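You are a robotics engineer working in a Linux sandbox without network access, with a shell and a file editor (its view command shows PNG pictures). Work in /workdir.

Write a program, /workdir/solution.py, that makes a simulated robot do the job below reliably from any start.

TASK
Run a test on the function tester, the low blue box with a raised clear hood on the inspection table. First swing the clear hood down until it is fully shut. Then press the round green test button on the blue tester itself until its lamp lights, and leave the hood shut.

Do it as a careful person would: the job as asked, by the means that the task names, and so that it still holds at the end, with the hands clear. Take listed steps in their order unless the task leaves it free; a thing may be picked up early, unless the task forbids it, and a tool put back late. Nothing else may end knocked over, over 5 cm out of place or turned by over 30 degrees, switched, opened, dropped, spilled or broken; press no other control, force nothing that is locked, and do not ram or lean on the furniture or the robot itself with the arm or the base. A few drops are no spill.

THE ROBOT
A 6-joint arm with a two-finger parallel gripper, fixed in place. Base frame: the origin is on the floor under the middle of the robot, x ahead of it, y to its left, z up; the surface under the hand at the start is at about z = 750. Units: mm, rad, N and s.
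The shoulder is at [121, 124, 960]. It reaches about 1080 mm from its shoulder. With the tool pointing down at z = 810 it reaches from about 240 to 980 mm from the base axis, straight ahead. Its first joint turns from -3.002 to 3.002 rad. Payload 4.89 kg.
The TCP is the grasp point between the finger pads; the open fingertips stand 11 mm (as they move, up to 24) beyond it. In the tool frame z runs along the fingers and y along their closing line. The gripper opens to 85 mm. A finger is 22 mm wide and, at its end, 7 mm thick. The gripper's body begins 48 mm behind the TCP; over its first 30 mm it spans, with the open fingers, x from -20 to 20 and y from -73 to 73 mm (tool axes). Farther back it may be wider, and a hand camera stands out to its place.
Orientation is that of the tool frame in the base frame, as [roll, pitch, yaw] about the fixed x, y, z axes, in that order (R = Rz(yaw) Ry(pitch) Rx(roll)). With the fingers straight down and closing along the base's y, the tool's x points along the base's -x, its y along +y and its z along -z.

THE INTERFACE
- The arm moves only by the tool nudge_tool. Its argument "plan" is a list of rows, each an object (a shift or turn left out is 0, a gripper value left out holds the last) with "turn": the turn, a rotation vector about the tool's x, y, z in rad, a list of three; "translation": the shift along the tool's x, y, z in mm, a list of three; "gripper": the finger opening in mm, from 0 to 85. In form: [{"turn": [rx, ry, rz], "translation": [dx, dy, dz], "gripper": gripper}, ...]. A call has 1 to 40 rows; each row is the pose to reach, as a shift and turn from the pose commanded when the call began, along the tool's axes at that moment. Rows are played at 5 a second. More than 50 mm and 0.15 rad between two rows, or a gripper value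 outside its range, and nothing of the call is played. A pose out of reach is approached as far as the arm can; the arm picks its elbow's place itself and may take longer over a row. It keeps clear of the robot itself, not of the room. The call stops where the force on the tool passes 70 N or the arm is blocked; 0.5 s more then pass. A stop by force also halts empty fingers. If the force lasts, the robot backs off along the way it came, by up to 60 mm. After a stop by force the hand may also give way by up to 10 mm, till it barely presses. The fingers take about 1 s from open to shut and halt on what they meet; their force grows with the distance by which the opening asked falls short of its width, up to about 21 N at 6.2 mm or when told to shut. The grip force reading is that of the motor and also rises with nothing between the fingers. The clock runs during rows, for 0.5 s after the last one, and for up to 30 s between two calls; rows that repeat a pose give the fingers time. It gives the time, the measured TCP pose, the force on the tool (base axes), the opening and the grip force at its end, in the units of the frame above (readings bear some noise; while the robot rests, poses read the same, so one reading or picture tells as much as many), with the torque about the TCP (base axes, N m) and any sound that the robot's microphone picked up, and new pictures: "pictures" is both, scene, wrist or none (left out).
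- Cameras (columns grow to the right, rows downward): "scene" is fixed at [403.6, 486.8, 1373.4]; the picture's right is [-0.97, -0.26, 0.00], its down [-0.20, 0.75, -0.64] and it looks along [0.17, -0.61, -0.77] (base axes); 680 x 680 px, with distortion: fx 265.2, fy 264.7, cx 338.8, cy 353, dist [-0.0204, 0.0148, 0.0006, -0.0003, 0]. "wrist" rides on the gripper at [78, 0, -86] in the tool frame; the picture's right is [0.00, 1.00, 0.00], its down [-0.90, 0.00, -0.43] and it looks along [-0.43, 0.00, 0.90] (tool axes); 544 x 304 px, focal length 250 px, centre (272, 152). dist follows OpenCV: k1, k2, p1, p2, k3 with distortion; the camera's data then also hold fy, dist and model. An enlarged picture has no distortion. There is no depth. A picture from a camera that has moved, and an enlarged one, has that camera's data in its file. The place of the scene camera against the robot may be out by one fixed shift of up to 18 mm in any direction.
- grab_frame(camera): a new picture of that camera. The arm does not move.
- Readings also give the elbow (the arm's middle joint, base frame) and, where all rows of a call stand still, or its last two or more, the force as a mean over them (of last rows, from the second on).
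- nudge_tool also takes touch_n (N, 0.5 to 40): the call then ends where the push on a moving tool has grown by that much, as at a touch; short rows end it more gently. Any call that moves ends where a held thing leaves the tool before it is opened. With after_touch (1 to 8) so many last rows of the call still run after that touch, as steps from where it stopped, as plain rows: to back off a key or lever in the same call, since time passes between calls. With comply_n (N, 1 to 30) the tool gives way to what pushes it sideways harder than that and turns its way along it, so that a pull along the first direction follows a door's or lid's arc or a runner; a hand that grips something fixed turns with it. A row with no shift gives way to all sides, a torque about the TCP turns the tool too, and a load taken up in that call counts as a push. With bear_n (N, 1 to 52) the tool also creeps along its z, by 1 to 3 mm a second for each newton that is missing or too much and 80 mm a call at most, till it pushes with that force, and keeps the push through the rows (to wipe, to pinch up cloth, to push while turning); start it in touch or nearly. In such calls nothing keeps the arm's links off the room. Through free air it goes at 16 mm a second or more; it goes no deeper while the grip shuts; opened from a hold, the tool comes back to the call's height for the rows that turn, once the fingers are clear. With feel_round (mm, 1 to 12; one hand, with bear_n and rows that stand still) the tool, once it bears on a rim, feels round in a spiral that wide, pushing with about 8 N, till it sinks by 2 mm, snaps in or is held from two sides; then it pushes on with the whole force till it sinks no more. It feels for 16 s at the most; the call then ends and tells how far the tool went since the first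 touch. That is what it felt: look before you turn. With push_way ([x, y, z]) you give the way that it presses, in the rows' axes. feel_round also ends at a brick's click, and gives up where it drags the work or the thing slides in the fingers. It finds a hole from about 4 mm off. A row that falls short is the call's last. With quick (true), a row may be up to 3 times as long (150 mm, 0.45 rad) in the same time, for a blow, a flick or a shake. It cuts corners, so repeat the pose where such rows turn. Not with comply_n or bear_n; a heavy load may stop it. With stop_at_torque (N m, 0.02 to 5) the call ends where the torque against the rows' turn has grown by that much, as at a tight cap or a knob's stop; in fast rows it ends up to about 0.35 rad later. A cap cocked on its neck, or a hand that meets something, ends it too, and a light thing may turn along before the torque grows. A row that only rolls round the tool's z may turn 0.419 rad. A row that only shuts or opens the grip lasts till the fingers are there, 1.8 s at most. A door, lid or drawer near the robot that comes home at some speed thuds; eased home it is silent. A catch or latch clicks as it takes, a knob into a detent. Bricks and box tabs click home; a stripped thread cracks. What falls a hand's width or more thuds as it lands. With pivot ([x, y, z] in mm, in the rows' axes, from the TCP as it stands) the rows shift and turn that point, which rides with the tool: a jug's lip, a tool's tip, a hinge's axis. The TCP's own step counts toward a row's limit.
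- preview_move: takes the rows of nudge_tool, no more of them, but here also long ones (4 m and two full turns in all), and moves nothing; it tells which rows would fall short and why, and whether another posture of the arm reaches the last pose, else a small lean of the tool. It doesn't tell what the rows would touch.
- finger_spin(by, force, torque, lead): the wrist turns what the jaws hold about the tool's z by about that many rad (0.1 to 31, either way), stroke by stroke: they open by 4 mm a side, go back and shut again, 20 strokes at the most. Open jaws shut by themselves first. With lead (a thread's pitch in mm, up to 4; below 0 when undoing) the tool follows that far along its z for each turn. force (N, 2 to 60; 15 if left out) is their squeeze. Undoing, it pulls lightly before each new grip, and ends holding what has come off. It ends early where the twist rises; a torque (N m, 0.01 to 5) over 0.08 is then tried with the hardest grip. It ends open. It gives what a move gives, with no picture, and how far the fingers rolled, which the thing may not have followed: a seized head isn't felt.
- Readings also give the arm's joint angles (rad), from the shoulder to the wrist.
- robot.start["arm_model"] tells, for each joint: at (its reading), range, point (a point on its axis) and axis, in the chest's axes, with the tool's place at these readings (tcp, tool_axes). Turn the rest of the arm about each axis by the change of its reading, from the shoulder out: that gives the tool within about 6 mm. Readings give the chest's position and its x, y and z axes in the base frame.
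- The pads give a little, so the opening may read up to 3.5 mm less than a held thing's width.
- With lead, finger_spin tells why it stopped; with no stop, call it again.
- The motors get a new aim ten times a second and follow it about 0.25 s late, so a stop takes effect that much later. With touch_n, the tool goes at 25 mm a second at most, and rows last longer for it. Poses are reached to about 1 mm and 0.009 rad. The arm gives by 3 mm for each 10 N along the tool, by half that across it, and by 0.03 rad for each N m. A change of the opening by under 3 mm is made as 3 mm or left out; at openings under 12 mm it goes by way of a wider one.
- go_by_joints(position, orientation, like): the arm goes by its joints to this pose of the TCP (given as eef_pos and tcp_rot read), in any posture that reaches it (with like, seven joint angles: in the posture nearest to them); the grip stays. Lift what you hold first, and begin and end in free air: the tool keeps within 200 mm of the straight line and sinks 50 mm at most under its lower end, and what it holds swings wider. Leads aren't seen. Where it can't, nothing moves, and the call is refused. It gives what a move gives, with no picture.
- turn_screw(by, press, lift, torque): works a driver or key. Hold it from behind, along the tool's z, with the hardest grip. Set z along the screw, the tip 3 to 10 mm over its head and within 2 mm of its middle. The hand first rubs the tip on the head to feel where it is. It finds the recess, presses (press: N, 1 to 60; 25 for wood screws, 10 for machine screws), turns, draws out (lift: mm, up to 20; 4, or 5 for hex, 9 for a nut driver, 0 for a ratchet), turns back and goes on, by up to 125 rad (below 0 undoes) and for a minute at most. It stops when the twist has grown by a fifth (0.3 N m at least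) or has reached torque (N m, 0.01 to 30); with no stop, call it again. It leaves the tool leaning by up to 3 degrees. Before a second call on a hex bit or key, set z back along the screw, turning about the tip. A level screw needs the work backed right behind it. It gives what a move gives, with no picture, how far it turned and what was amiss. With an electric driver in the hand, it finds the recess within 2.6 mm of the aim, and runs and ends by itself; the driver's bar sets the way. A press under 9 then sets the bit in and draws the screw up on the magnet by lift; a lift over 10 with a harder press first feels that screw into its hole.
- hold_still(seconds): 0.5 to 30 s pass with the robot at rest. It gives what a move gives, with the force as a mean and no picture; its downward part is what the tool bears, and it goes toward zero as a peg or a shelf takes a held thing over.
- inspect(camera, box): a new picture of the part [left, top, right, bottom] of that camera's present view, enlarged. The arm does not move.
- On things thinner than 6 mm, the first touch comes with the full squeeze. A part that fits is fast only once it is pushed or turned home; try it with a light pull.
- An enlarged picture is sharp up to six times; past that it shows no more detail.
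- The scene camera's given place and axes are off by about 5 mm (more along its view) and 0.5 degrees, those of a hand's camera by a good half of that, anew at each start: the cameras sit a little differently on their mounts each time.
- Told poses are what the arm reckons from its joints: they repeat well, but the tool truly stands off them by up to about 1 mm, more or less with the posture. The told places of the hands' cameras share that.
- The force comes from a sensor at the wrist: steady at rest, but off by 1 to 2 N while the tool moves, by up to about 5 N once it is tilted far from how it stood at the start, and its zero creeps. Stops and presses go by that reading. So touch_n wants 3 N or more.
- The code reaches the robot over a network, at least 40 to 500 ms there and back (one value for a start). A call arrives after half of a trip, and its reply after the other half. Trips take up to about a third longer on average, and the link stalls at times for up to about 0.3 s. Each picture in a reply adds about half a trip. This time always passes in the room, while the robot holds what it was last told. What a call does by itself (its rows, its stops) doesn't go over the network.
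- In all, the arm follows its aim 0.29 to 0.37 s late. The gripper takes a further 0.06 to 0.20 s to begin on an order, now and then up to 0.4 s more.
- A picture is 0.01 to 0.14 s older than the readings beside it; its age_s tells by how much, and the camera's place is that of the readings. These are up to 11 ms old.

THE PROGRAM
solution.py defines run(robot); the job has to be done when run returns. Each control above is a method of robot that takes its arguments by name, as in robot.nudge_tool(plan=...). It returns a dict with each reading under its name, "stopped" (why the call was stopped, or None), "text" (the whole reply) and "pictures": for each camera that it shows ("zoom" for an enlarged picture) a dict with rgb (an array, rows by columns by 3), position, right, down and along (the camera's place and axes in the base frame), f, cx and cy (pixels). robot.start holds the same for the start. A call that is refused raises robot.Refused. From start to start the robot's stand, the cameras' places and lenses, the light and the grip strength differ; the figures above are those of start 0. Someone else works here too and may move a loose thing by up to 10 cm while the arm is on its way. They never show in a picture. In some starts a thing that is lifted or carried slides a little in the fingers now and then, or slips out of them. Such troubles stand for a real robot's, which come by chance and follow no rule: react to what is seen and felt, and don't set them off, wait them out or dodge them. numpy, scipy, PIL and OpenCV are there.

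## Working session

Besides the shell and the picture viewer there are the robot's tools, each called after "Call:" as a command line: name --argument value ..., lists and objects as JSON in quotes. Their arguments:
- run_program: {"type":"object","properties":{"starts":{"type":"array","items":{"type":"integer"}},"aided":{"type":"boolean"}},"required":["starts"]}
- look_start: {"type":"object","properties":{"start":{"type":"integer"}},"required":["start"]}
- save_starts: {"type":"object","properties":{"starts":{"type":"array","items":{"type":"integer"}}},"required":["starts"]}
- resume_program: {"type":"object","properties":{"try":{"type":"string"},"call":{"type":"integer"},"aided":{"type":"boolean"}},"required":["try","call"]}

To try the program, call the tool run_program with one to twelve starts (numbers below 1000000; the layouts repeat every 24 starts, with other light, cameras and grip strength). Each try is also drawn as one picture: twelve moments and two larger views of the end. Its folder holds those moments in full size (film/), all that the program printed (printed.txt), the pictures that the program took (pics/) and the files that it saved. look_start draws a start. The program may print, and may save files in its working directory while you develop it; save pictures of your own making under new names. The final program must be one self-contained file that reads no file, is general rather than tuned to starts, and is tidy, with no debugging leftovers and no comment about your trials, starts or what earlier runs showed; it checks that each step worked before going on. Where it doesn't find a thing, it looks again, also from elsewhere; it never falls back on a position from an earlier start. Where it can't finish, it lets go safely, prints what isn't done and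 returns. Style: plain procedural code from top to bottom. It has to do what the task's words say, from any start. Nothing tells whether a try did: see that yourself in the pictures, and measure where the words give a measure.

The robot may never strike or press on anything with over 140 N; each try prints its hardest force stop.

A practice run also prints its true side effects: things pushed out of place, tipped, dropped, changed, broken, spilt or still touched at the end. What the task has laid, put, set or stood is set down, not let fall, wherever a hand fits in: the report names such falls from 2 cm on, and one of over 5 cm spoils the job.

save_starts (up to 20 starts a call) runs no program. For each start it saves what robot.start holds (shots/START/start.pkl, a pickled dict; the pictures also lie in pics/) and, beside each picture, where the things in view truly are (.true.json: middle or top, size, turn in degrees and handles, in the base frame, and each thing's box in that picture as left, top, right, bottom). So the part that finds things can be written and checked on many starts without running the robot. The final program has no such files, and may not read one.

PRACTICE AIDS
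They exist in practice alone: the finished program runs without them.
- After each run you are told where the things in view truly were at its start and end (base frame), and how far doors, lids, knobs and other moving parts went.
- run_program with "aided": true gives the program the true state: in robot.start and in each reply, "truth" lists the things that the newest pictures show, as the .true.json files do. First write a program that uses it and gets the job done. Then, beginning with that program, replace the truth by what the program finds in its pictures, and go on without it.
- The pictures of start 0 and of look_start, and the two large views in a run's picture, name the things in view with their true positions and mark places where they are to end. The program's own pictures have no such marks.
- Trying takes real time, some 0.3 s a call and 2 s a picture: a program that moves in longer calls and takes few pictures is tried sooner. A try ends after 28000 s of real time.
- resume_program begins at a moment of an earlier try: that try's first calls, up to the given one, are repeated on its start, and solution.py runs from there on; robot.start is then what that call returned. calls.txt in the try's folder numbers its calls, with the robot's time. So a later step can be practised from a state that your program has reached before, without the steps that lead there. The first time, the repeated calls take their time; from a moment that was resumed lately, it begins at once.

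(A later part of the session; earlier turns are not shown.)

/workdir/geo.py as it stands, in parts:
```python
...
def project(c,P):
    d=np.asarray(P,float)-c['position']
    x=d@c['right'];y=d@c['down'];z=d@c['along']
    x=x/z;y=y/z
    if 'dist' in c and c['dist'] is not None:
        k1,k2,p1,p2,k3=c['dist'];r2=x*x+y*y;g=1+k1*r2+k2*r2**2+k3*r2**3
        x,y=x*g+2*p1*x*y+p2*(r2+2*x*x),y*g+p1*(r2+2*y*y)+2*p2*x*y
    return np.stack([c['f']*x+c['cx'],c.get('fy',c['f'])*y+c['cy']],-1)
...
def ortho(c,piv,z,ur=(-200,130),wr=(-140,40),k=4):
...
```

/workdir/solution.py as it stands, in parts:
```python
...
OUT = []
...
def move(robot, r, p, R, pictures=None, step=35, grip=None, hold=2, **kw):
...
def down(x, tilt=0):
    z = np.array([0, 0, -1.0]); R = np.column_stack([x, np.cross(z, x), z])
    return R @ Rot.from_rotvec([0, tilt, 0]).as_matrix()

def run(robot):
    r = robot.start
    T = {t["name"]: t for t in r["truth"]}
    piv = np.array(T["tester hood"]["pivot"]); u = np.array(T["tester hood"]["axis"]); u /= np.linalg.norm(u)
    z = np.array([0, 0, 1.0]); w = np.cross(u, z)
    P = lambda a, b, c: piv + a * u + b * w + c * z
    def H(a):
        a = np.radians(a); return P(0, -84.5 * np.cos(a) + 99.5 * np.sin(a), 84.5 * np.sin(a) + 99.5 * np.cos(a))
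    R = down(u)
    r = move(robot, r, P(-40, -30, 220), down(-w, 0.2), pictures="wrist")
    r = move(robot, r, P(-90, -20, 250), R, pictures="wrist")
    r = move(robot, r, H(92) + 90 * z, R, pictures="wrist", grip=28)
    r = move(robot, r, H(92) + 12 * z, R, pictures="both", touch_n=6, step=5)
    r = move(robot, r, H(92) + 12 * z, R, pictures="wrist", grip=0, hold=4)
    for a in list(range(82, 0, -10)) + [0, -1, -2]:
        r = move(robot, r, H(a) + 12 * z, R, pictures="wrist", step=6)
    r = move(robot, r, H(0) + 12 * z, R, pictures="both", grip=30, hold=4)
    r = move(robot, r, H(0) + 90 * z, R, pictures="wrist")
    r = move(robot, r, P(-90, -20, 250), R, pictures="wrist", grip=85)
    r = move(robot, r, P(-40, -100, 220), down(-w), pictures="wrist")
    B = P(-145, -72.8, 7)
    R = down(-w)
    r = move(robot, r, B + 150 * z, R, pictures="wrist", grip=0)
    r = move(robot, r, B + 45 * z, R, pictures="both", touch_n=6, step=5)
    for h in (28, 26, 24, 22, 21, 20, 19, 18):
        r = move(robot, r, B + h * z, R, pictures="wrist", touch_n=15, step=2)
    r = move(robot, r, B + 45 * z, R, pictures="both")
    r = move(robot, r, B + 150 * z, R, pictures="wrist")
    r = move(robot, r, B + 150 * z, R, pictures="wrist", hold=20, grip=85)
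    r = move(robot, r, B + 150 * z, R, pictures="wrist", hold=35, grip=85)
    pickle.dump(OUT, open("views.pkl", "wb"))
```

```bash
cd /workdir && sed -e 's/| force: [^|]*//' -e 's/tester hood/h/;s/test button/b/' runs/003_start0/printed.txt; python3 -c "
import pickle
from PIL import Image,ImageDraw
v=pickle.load(open('runs/003_start0/views.pkl','rb'))
ids=[1,2,3,4,5,9,15,18,19,20,21,22,23,26,27,28,32,33,34,35]
im=Image.new('RGB',(544*4,304*5))
for i,k in enumerate(ids):
    p=v[k-1]['pictures']['wrist']
    a=Image.fromarray(p['rgb']);ImageDraw.Draw(a).text((5,5),str(k),fill='red',font_size=20)
    im.paste(a,(544*(i%4),304*(i//4)))
im.save('my/v.png')
"
```

```text
1 want [ 638.1  348.5 1011. ] time_s: 3.9 | eef_pos: [638.0, 348.6, 1011.3] | tcp_rot: [-3.138, -0.201, -2.358] | mean force: [0.19, 0.09, -0.41] | wrist_torque: [0.08, 0.03, -0.02] | grip_width: 85.1 | grip_force: 0.1 None [('h', 92.0), ('b', -0.0)]
2 want [ 680.5  320.2 1041. ] time_s: 7.9 | eef_pos: [681.0, 319.8, 1041.1] | tcp_rot: [-3.14, -0.004, 2.361] | mean force: [0.13, 0.13, -0.13] | wrist_torque: [-0.05, 0.02, 0.0] | grip_width: 85.1 | grip_force: 0.1 None [('h', 92.0), ('b', -0.0)]
3 want [703.4 470.4 962. ] time_s: 10.1 | eef_pos: [704.0, 470.4, 961.8] | tcp_rot: [3.138, 0.002, 2.356] | mean force: [0.23, 0.59, -0.66] | wrist_torque: [0.01, 0.0, -0.01] | grip_width: 28.5 | grip_force: 0.1 None [('h', 92.0), ('b', -0.0)]
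4 want [703.4 470.4 884. ] time_s: 14.5 | eef_pos: [704.3, 470.3, 883.9] | tcp_rot: [3.14, 0.002, 2.348] | mean force: [-0.01, -0.16, -0.71] | wrist_torque: [0.07, -0.03, 0.01] | grip_width: 28.5 | grip_force: 0.1 None [('h', 92.0), ('b', -0.0)]
5 want [703.4 470.4 884. ] time_s: 16.4 | eef_pos: [702.9, 469.7, 883.8] | tcp_rot: [-3.142, 0.002, 2.349] | mean force: [-1.4, -2.09, -0.18] | wrist_torque: [-0.03, -0.08, -0.2] | grip_width: 9.9 | grip_force: 20.6 None [('h', 92.0), ('b', -0.0)]
6 want [692.4 459.4 900.5] time_s: 18.4 | eef_pos: [692.5, 459.6, 900.3] | tcp_rot: [-3.14, -0.009, 2.353] | mean force: [0.89, -1.7, -4.32] | wrist_torque: [0.24, 0.08, -0.47] | grip_width: 9.9 | grip_force: 20.8 None [('h', 82.5), ('b', -0.0)]
7 want [679.4 446.4 914.1] time_s: 20.4 | eef_pos: [679.7, 446.4, 914.4] | tcp_rot: [3.136, -0.003, 2.356] | mean force: [1.64, -0.62, -3.51] | wrist_torque: [0.19, 0.12, -0.48] | grip_width: 9.9 | grip_force: 20.7 None [('h', 72.7), ('b', -0.0)]
8 want [665.1 432.1 924.3] time_s: 22.5 | eef_pos: [665.1, 431.9, 925.3] | tcp_rot: [-3.14, 0.0, 2.358] | mean force: [1.11, 2.11, 0.05] | wrist_torque: [0.11, 0.13, -0.42] | grip_width: 9.9 | grip_force: 21.0 None [('h', 62.4), ('b', -0.0)]
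9 want [649.7 416.7 930.8] time_s: 24.5 | eef_pos: [650.3, 417.0, 930.8] | tcp_rot: [-3.138, 0.0, 2.356] | mean force: [1.38, 0.38, 0.75] | wrist_torque: [0.3, 0.17, -0.44] | grip_width: 9.9 | grip_force: 20.4 None [('h', 52.6), ('b', -0.0)]
10 want [633.7 400.7 933.5] time_s: 26.5 | eef_pos: [633.6, 400.3, 933.0] | tcp_rot: [-3.138, 0.0, 2.358] | mean force: [0.9, 0.56, -1.28] | wrist_torque: [0.22, 0.12, -0.4] | grip_width: 9.9 | grip_force: 20.2 None [('h', 42.2), ('b', -0.0)]
11 want [617.6 384.6 932.2] time_s: 28.8 | eef_pos: [617.9, 384.6, 931.8] | tcp_rot: [3.136, 0.005, 2.356] | mean force: [-1.39, 1.37, -1.9] | wrist_torque: [0.1, -0.03, -0.29] | grip_width: 9.9 | grip_force: 20.7 None [('h', 32.3), ('b', -0.0)]
12 want [602.  369.  926.9] time_s: 30.8 | eef_pos: [601.8, 368.7, 926.8] | tcp_rot: [3.142, 0.0, 2.358] | mean force: [1.37, 0.19, -2.97] | wrist_torque: [0.16, -0.04, -0.26] | grip_width: 9.9 | grip_force: 20.6 None [('h', 22.1), ('b', -0.0)]
13 want [587.2 354.2 917.9] time_s: 32.8 | eef_pos: [587.4, 354.1, 918.2] | tcp_rot: [-3.141, 0.0, 2.36] | mean force: [-0.2, 1.96, -2.08] | wrist_torque: [0.11, 0.06, -0.21] | grip_width: 9.9 | grip_force: 21.1 None [('h', 12.1), ('b', -0.0)]
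14 want [573.7 340.7 905.4] time_s: 34.9 | eef_pos: [573.8, 340.7, 905.2] | tcp_rot: [3.138, 0.002, 2.36] | mean force: [0.88, 1.12, -3.34] | wrist_torque: [0.05, 0.03, -0.02] | grip_width: 9.6 | grip_force: 20.7 None [('h', 2.0), ('b', -0.0)]
15 want [571.2 338.2 902.5] time_s: 36.3 | eef_pos: [571.7, 338.5, 902.6] | tcp_rot: [-3.14, -0.004, 2.358] | mean force: [-0.02, 1.92, -2.85] | wrist_torque: [-0.01, -0.13, 0.0] | grip_width: 9.6 | grip_force: 20.9 | heard: click None [('h', 0.1), ('b', -0.0)]
16 want [570. 337. 901.] time_s: 37.7 | eef_pos: [571.6, 338.3, 902.5] | tcp_rot: [3.142, -0.002, 2.358] | mean force: [3.97, 5.36, -0.21] | wrist_torque: [0.13, 0.02, -0.01] | grip_width: 9.6 | grip_force: 21.0 None [('h', -0.0), ('b', -0.0)]
17 want [568.8 335.8 899.5] time_s: 39.1 | eef_pos: [571.4, 338.3, 902.5] | tcp_rot: [3.133, 0.002, 2.358] | mean force: [11.33, 13.78, 3.6] | wrist_torque: [0.1, -0.03, -0.03] | grip_width: 9.6 | grip_force: 20.9 None [('h', -0.0), ('b', -0.0)]
18 want [571.2 338.2 902.5] time_s: 41.3 | eef_pos: [566.5, 333.8, 898.5] | tcp_rot: [-3.131, 0.002, 2.349] | mean force: [0.48, 0.08, -0.22] | wrist_torque: [0.03, 0.08, 0.0] | grip_width: 30.4 | grip_force: 0.0 None [('h', -0.0), ('b', -0.0)]
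19 want [571.2 338.2 980.5] time_s: 43.2 | eef_pos: [571.7, 338.9, 981.1] | tcp_rot: [-3.136, 0.004, 2.36] | mean force: [-0.13, 0.26, -0.03] | wrist_torque: [-0.07, 0.0, -0.02] | grip_width: 30.4 | grip_force: 0.1 None [('h', -0.0), ('b', -0.0)]
20 want [ 680.5  320.2 1041. ] time_s: 45.2 | eef_pos: [679.7, 319.4, 1040.4] | tcp_rot: [3.135, -0.002, 2.36] | mean force: [-0.15, 0.23, -0.52] | wrist_torque: [-0.08, -0.08, 0.0] | grip_width: 85.1 | grip_force: 0.1 None [('h', -0.0), ('b', -0.0)]
21 want [ 588.6  299.  1011. ] time_s: 49.2 | eef_pos: [588.6, 299.4, 1011.3] | tcp_rot: [3.14, 0.002, -2.365] | mean force: [-0.25, 0.09, -1.02] | wrist_torque: [-0.04, -0.04, 0.01] | grip_width: 85.1 | grip_force: 0.1 None [('h', -0.0), ('b', -0.0)]
22 want [682.1 244.  948. ] time_s: 51.3 | eef_pos: [681.9, 244.1, 947.9] | tcp_rot: [-3.142, -0.009, -2.356] | mean force: [0.97, 0.12, -0.78] | wrist_torque: [-0.02, 0.05, 0.0] | grip_width: 0.0 | grip_force: 16.8 None [('h', -0.0), ('b', -0.0)]
23 want [682.1 244.  843. ] time_s: 56.7 | eef_pos: [682.8, 244.3, 843.4] | tcp_rot: [-3.138, 0.0, -2.356] | mean force: [0.64, -0.06, -0.32] | wrist_torque: [0.07, 0.09, 0.02] | grip_width: 0.0 | grip_force: 16.4 None [('h', -0.0), ('b', -0.0)]
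24 want [682.1 244.  826. ] time_s: 59.8 | eef_pos: [682.1, 244.2, 825.8] | tcp_rot: [3.138, 0.003, -2.356] | mean force: [0.69, -0.08, -0.27] | wrist_torque: [0.02, 0.07, 0.02] | grip_width: 0.0 | grip_force: 17.2 None [('h', -0.0), ('b', -0.0)]
25 want [682.1 244.  824. ] time_s: 61.2 | eef_pos: [682.3, 244.3, 823.8] | tcp_rot: [-3.138, 0.0, -2.356] | mean force: [0.65, -0.2, -1.04] | wrist_torque: [0.02, 0.1, 0.01] | grip_width: 0.0 | grip_force: 16.6 None [('h', -0.0), ('b', -0.0)]
26 want [682.1 244.  822. ] time_s: 62.6 | eef_pos: [682.3, 244.3, 822.5] | tcp_rot: [-3.138, 0.0, -2.356] | mean force: [0.27, 0.03, -0.23] | wrist_torque: [0.02, 0.05, 0.02] | grip_width: 0.0 | grip_force: 10.6 None [('h', -0.0), ('b', 0.0)]
27 want [682.1 244.  820. ] time_s: 64.2 | eef_pos: [681.6, 243.5, 820.6] | tcp_rot: [3.136, 0.005, -2.356] | mean force: [0.12, 0.78, 1.28] | wrist_torque: [0.02, 0.01, 0.01] | grip_width: 0.0 | grip_force: 10.4 | heard: click None [('h', -0.0), ('b', 2.0)]
28 want [682.1 244.  819. ] time_s: 65.6 | eef_pos: [682.4, 243.5, 819.5] | tcp_rot: [3.14, -0.009, -2.356] | mean force: [-1.24, -0.07, 3.42] | wrist_torque: [0.09, 0.07, 0.02] | grip_width: 0.0 | grip_force: 11.1 None [('h', -0.0), ('b', 3.0)]
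29 want [682.1 244.  818. ] time_s: 67.0 | eef_pos: [682.2, 243.4, 819.4] | tcp_rot: [-3.14, 0.004, -2.356] | mean force: [-1.43, -2.35, 6.86] | wrist_torque: [-0.05, 0.01, 0.03] | grip_width: 0.0 | grip_force: 10.8 None [('h', -0.0), ('b', 3.0)]
30 want [682.1 244.  817. ] time_s: 68.7 | eef_pos: [682.2, 243.4, 819.3] | tcp_rot: [-3.138, 0.004, -2.356] | mean force: [-2.13, -4.69, 11.04] | wrist_torque: [-0.07, 0.01, 0.01] | grip_width: 0.0 | grip_force: 11.4 None [('h', -0.0), ('b', 3.0)]
31 want [682.1 244.  816. ] time_s: 70.3 | eef_pos: [682.3, 243.6, 819.1] | tcp_rot: [-3.138, -0.003, -2.358] | mean force: [-4.0, -4.24, 17.68] | wrist_torque: [-0.11, 0.0, 0.04] | grip_width: 0.0 | grip_force: 11.2 None [('h', -0.0), ('b', 3.0)]
32 want [682.1 244.  843. ] time_s: 71.7 | eef_pos: [680.7, 245.9, 835.3] | tcp_rot: [3.138, 0.0, -2.349] | mean force: [-0.05, -0.16, -0.72] | wrist_torque: [0.04, 0.1, 0.0] | grip_width: 0.0 | grip_force: 16.9 None [('h', -0.0), ('b', -0.0)]
33 want [682.1 244.  948. ] time_s: 73.8 | eef_pos: [682.8, 243.6, 947.8] | tcp_rot: [3.138, 0.0, -2.358] | mean force: [-0.36, 0.49, -0.89] | wrist_torque: [-0.12, -0.03, 0.0] | grip_width: 0.0 | grip_force: 16.7 None [('h', -0.0), ('b', -0.0)]
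34 want [682.1 244.  948. ] time_s: 78.8 | eef_pos: [682.2, 244.4, 947.7] | tcp_rot: [3.138, 0.0, -2.358] | mean force: [0.23, 0.4, -0.98] | wrist_torque: [-0.05, 0.02, -0.01] | grip_width: 85.1 | grip_force: 0.1 None [('h', -0.0), ('b', -0.0)]
35 want [682.1 244.  948. ] time_s: 86.8 | eef_pos: [681.8, 243.3, 947.7] | tcp_rot: [-3.136, -0.003, -2.358] | mean force: [0.52, 0.08, -0.72] | wrist_torque: [0.01, 0.07, -0.01] | grip_width: 85.1 | grip_force: 0.0 None [('h', -0.0), ('b', -0.0)]
```

View /workdir/my/v.png

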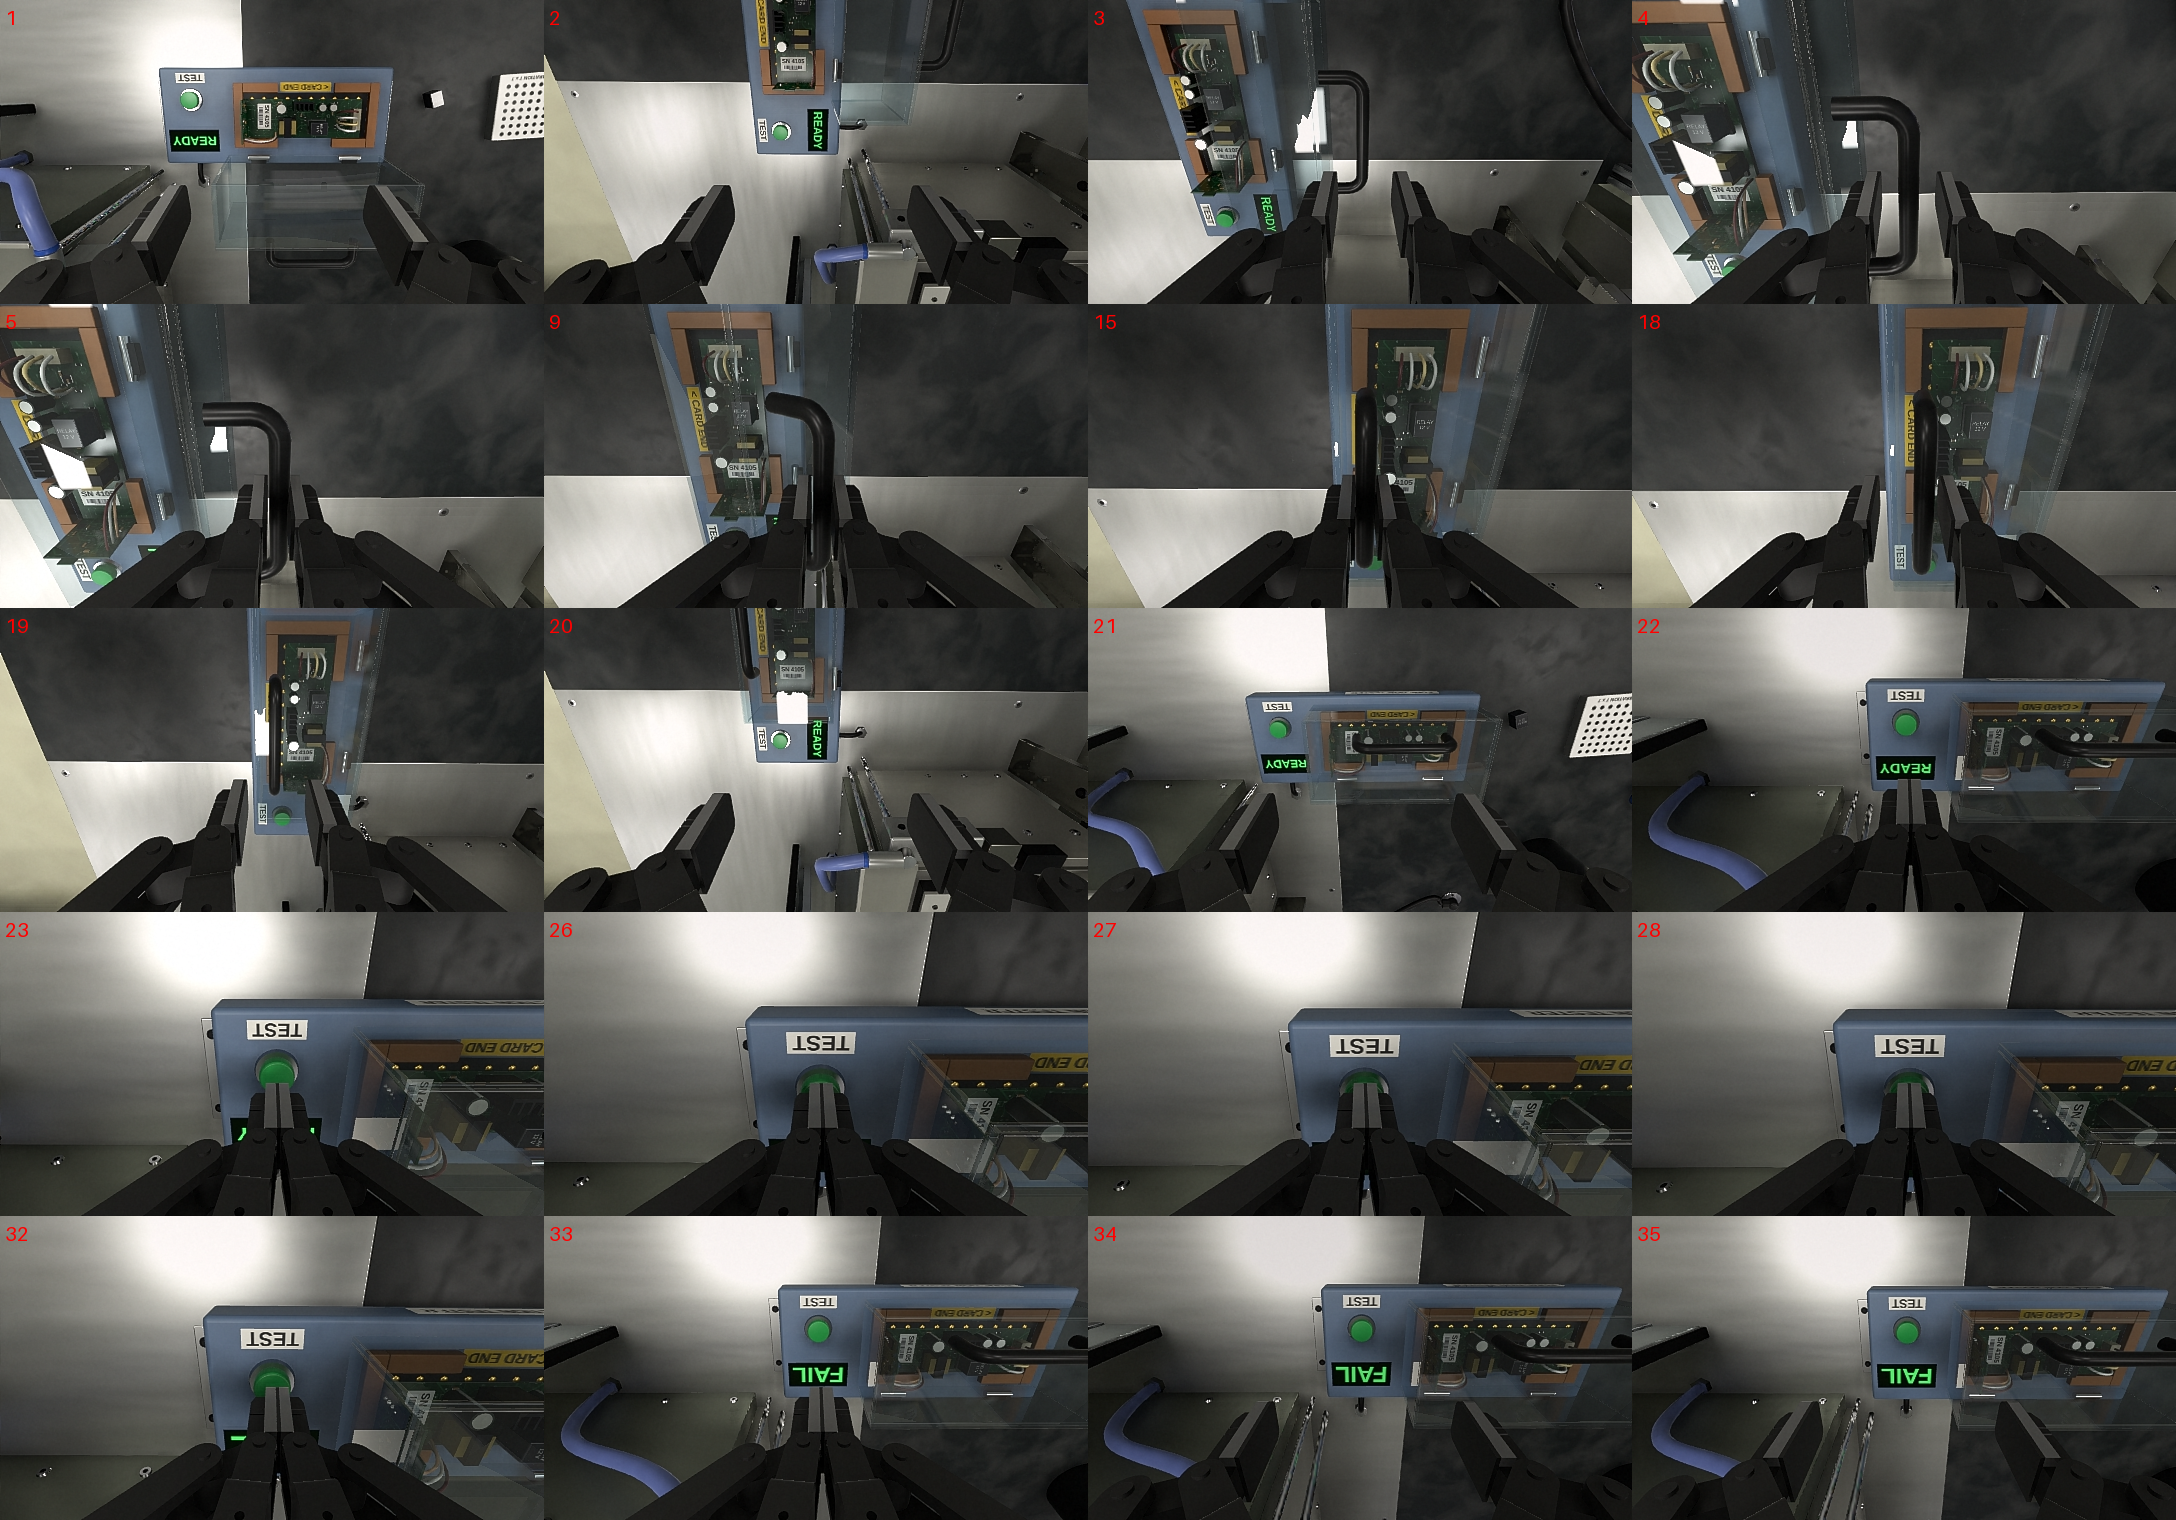

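```bash
cd /workdir && python3 -c "
from geo import *
from PIL import Image
v=pickle.load(open('runs/003_start0/views.pkl','rb'))
piv=[631.2,398.2,791]
a=[ortho(v[k-1]['pictures']['wrist'],piv,786,ur=(-220,80),k=3) for k in (22,33)]
b=[cv2.resize(v[k-1]['pictures']['scene']['rgb'][370:570,120:345],None,fx=4,fy=4,interpolation=cv2.INTER_CUBIC) for k in (23,32)]
Image.fromarray(np.vstack([np.hstack(a),np.hstack(b)])).save('my/o.png')
for k in (21,22,23,32,33,34,35):
    c=v[k-1]['pictures']['wrist'];p=project(c,[682,244,798]).astype(int);print(k,c['rgb'][p[1]-6:p[1]-1,p[0]-3:p[0]+4].mean((0,1)))
"; ls runs/003_start0/film
```

```text
21 [ 56.34285714 151.28571429  77.48571429]
22 [ 44.45714286 132.05714286  64.22857143]
23 [22.25714286 94.05714286 41.42857143]
32 [75.22857143 79.22857143 72.82857143]
33 [ 46.22857143 140.88571429  68.4       ]
34 [ 37.         120.54285714  56.68571429]
35 [ 41.14285714 129.45714286  61.65714286]
00_0s.png
01_8s.png
02_20s.png
03_26s.png
04_33s.png
05_41s.png
06_49s.png
07_63s.png
08_69s.png
09_72s.png
10_87s.png
11_87s.png
```

View /workdir/my/o.png

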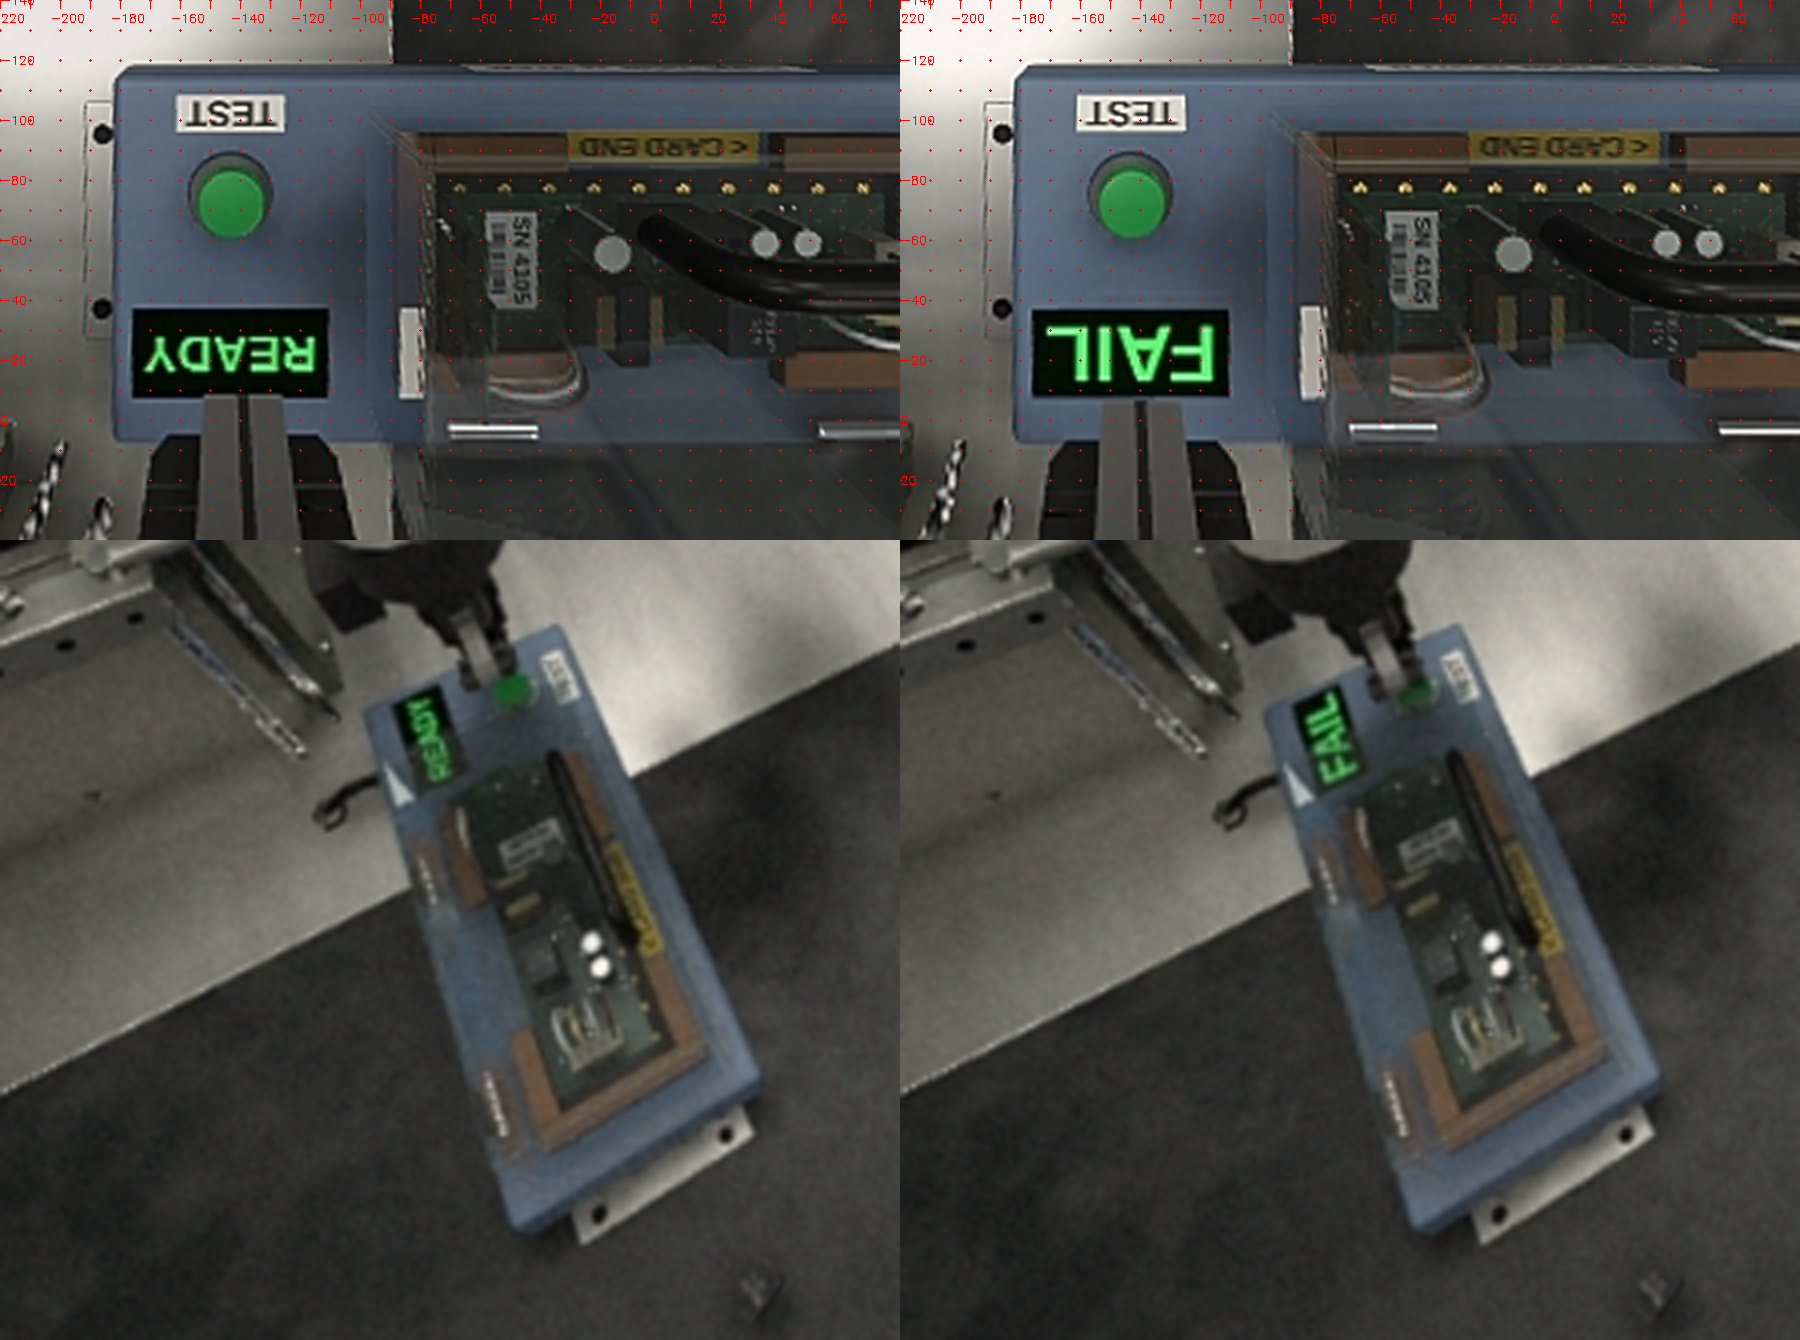

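View /workdir/runs/003_start0/film.png

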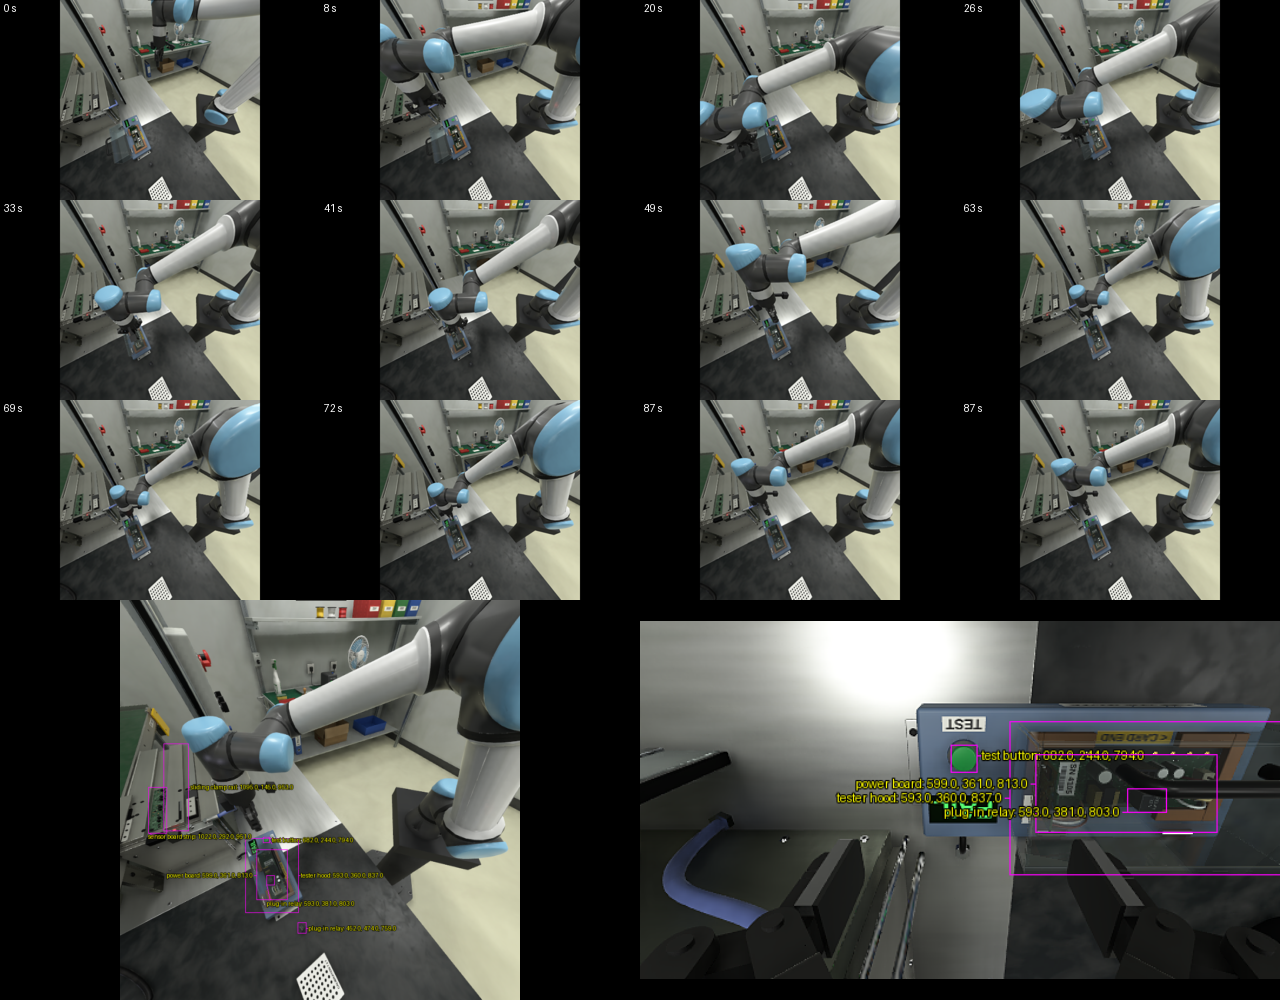

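```bash
cd /workdir && cp solution.py aided1.py && python3 - <<'EOF'
s=open('aided1.py').read()
s=s[:s.index('def run(robot)')]+'''
def run(robot):
    r = robot.start
    piv = np.array([631.,398,791]); u = np.array([-1,1,0.]); u /= np.linalg.norm(u)
    z = np.array([0, 0, 1.0]); w = np.cross(u, z)
    P = lambda a, b, c: piv + a * u + b * w + c * z
    B = P(-145, -72.8, 7)
    R = down(-w)
    def zoom():
        q = robot.inspect(camera="scene", box=[205, 375, 295, 465]); OUT.append(dict(q)); print(len(OUT), q["text"])
    r = move(robot, r, B + 110 * z, R, pictures="wrist")
    r = move(robot, r, P(-90,-200,90), down(-w,-0.45), pictures="wrist")
    r = move(robot, r, B + 110 * z, R)
    r = move(robot, r, B + 30 * z + 9*w, R, pictures="wrist")
    zoom()
    r = move(robot, r, B + 20 * z + 9*w, R, pictures="wrist", touch_n=6, step=2, hold=0)
    for i in range(6): zoom()
    r = robot.nudge_tool(plan=[{}], pictures="wrist"); OUT.append(dict(r)); print(r["text"])
    r = move(robot, r, B + 70 * z, R, pictures="wrist", hold=0, step=49)
    for i in range(3): zoom()
    r = move(robot, r, B + 110 * z, R, pictures="wrist")
    r = move(robot, r, P(-90,-200,90), down(-w,-0.45), pictures="wrist")
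    pickle.dump(OUT, open("views.pkl", "wb"))
'''
open('solution.py','w').write(s)
EOF
```

```text
(no output)
```

Call:
resume_program --try "003_start0" --call 22 --aided true

```text
start 0: the program ran to its end; ended at 69 s after 19 calls; force stops 0; side effects: none; picture: runs/004_start0/film.png
truly, at the start (base frame, mm): tester hood middle [665.0, 432.0, 844.0], turned to 92.0 degrees (shut 0.0, open 92.0); test button middle [682.0, 244.0, 794.0], slid to -0.0 (shut 0.0, open 3.0); back belt switch middle [946.0, -100.0, 1140.0], turned to 0.0 degrees (shut -50.0, open 50.0); belt speed dial middle [946.0, -100.0, 1000.0], turned to 0.0 degrees (shut -90.0, open 90.0); main switch middle [954.0, -106.0, 1265.0], turned to 90.0 degrees (shut 0.0, open 90.0)
truly, at the end (base frame, mm): tester hood middle [593.0, 360.0, 837.0], turned to -0.0 degrees (shut 0.0, open 92.0); test button middle [682.0, 244.0, 794.0], slid to -0.0 (shut 0.0, open 3.0); power board middle [599.0, 361.0, 813.0], turned 45.0 degrees; plug-in relay middle [593.0, 381.0, 803.0], turned 45.0 degrees; plug-in relay middle [452.0, 474.0, 759.0], turned -25.0 degrees; calibration plate middle [367.0, 573.0, 757.0], turned -41.0 degrees
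truly, parts that move: tester hood turns from 0 (shut) to 92 (open) degrees: 92 at the start, -0 to 92 on the way, -0 at the end; test button slides from 0 (shut) to 3 (open) mm: -0 at the start, -0 to 3 on the way, -0 at the end; back belt switch turns from -50 (shut) to 50 (open) degrees: 0 at the start, 0 to 0 on the way, 0 at the end; belt speed dial turns from -90 (shut) to 90 (open) degrees: 0 at the start, 0 to 0 on the way, 0 at the end; main switch turns from 0 (shut) to 90 (open) degrees: 90 at the start, 90 to 90 on the way, 90 at the end; tool drawer slides from 0 (shut) to 380 (open) mm: 0 at the start, 0 to 0 on the way, 0 at the end; sliding clamp rail slides from 0 (shut) to 14 (open) mm: -0 at the start, -0 to -0 on the way, -0 at the end
[-0.13, 0.12, -0.6] | wrist_torque: [-0.04, -0.06, 0.0] | grip_width: 0.0 | grip_force: 17.2 None [('tester hood', -0.0), ('test button', -0.0)]
4 want [688.4 250.4 828. ] time_s: 59.1 | eef_pos: [688.5, 250.9, 828.0] | tcp_rot: [3.136, 0.003, -2.355] | force: [0.2, 0.5, -0.7] | mean force: [0.81, 0.19, -0.95] | wrist_torque: [-0.07, 0.03, 0.0] | grip_width: 0.0 | grip_force: 16.6 None [('tester hood', -0.0), ('test button', -0.0)]
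5 7.50 times; it has an f, cx and cy of its own
6 want [688.4 250.4 818. ] time_s: 61.3 | eef_pos: [688.9, 249.5, 819.5] | tcp_rot: [-3.14, -0.002, -2.354] | force: [-0.1, 0.5, 2.5] | wrist_torque: [-0.09, 0.06, 0.02] | grip_width: 0.0 | grip_force: 11.5 | heard: click None [('tester hood', -0.0), ('test button', 3.0)]
7 7.50 times; it has an f, cx and cy of its own
8 7.50 times; it has an f, cx and cy of its own
9 7.50 times; it has an f, cx and cy of its own
10 7.50 times; it has an f, cx and cy of its own
11 7.50 times; it has an f, cx and cy of its own
12 7.50 times; it has an f, cx and cy of its own
time_s: 63.6
eef_pos: [688.9, 249.5, 819.4]
tcp_rot: [-3.14, -0.002, -2.354]
force: [-0.1, 0.5, 2.8]
mean force: [0.14, 0.58, 2.65]
wrist_torque: [-0.08, 0.05, 0.01]
grip_width: 0.0
grip_force: 10.8
joint angles: [0.18, 0.639, 0.0, 1.59, 2.229, 1.573, -0.607]
elbow: [307.9, 51.9, 1301.0]
joints allow a turn about the tool's z of: [3.665, -2.443]
chest position: [-0.1, 0.0, 960.0]
chest axes: [[1.0, 0.0, 0.0001], [0.0, 1.0, 0.0], [-0.0001, 0.0, 1.0]]
14 want [682.1 244.  868. ] time_s: 64.8 | eef_pos: [681.3, 244.5, 866.7] | tcp_rot: [-3.14, 0.0, -2.354] | force: [0.2, -0.2, -1.9] | wrist_torque: [0.03, 0.04, -0.01] | grip_width: 0.0 | grip_force: 16.5 None [('tester hood', -0.0), ('test button', -0.0)]
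15 7.50 times; it has an f, cx and cy of its own
16 7.50 times; it has an f, cx and cy of its own
17 7.50 times; it has an f, cx and cy of its own
18 want [682.1 244.  908. ] time_s: 67.0 | eef_pos: [682.4, 243.4, 907.7] | tcp_rot: [-3.14, -0.002, -2.354] | force: [-0.5, 0.2, -0.8] | mean force: [-0.81, 0.0, -0.65] | wrist_torque: [-0.03, -0.07, -0.01] | grip_width: 0.0 | grip_force: 17.1 None [('tester hood', -0.0), ('test button', -0.0)]
19 want [553.2 192.9 881. ] time_s: 69.3 | eef_pos: [552.6, 194.1, 881.0] | tcp_rot: [3.135, 0.45, -2.363] | force: [-0.3, -0.2, -0.9] | mean force: [-0.82, -0.17, -0.7] | wrist_torque: [0.07, -0.05, -0.02] | grip_width: 0.0 | grip_force: 16.2 None [('tester hood', -0.0), ('test button', -0.0)]
```

```bash
cd /workdir && python3 -c "
import pickle
from PIL import Image,ImageDraw
v=pickle.load(open('runs/004_start0/views.pkl','rb'))
im=Image.new('RGB',(544*4,304*2+435*2))
for i,k in enumerate([1,2,4,6,18,19,14,13]):
    p=v[k-1]['pictures']['wrist']
    a=Image.fromarray(p['rgb']);ImageDraw.Draw(a).text((5,5),str(k),fill='red',font_size=20)
    im.paste(a,(544*(i%4),304*(i//4)))
for i,k in enumerate([5,7,8,9,10,11,12,15,16,17]):
    p=v[k-1]['pictures']['zoom']
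    a=Image.fromarray(p['rgb']).resize((435,435));ImageDraw.Draw(a).text((5,5),str(k),fill='red',font_size=20)
    im.paste(a,(435*(i%5),608+435*(i//5)))
im.save('my/v.png')
print(v[5].keys(), v[5].get('heard'), v[6].keys())
"
```

```text
dict_keys(['stopped', 'text', 'time_s', 'eef_pos', 'tcp_rot', 'force', 'wrist_torque', 'grip_width', 'grip_force', 'joint angles', 'elbow', "joints allow a turn about the tool's z of", 'chest position', 'chest axes', 'heard', 'truth', 'pictures']) click dict_keys(['stopped', 'text', '7.50 times; it has an f, cx and cy of its own', 'truth', 'pictures'])
```

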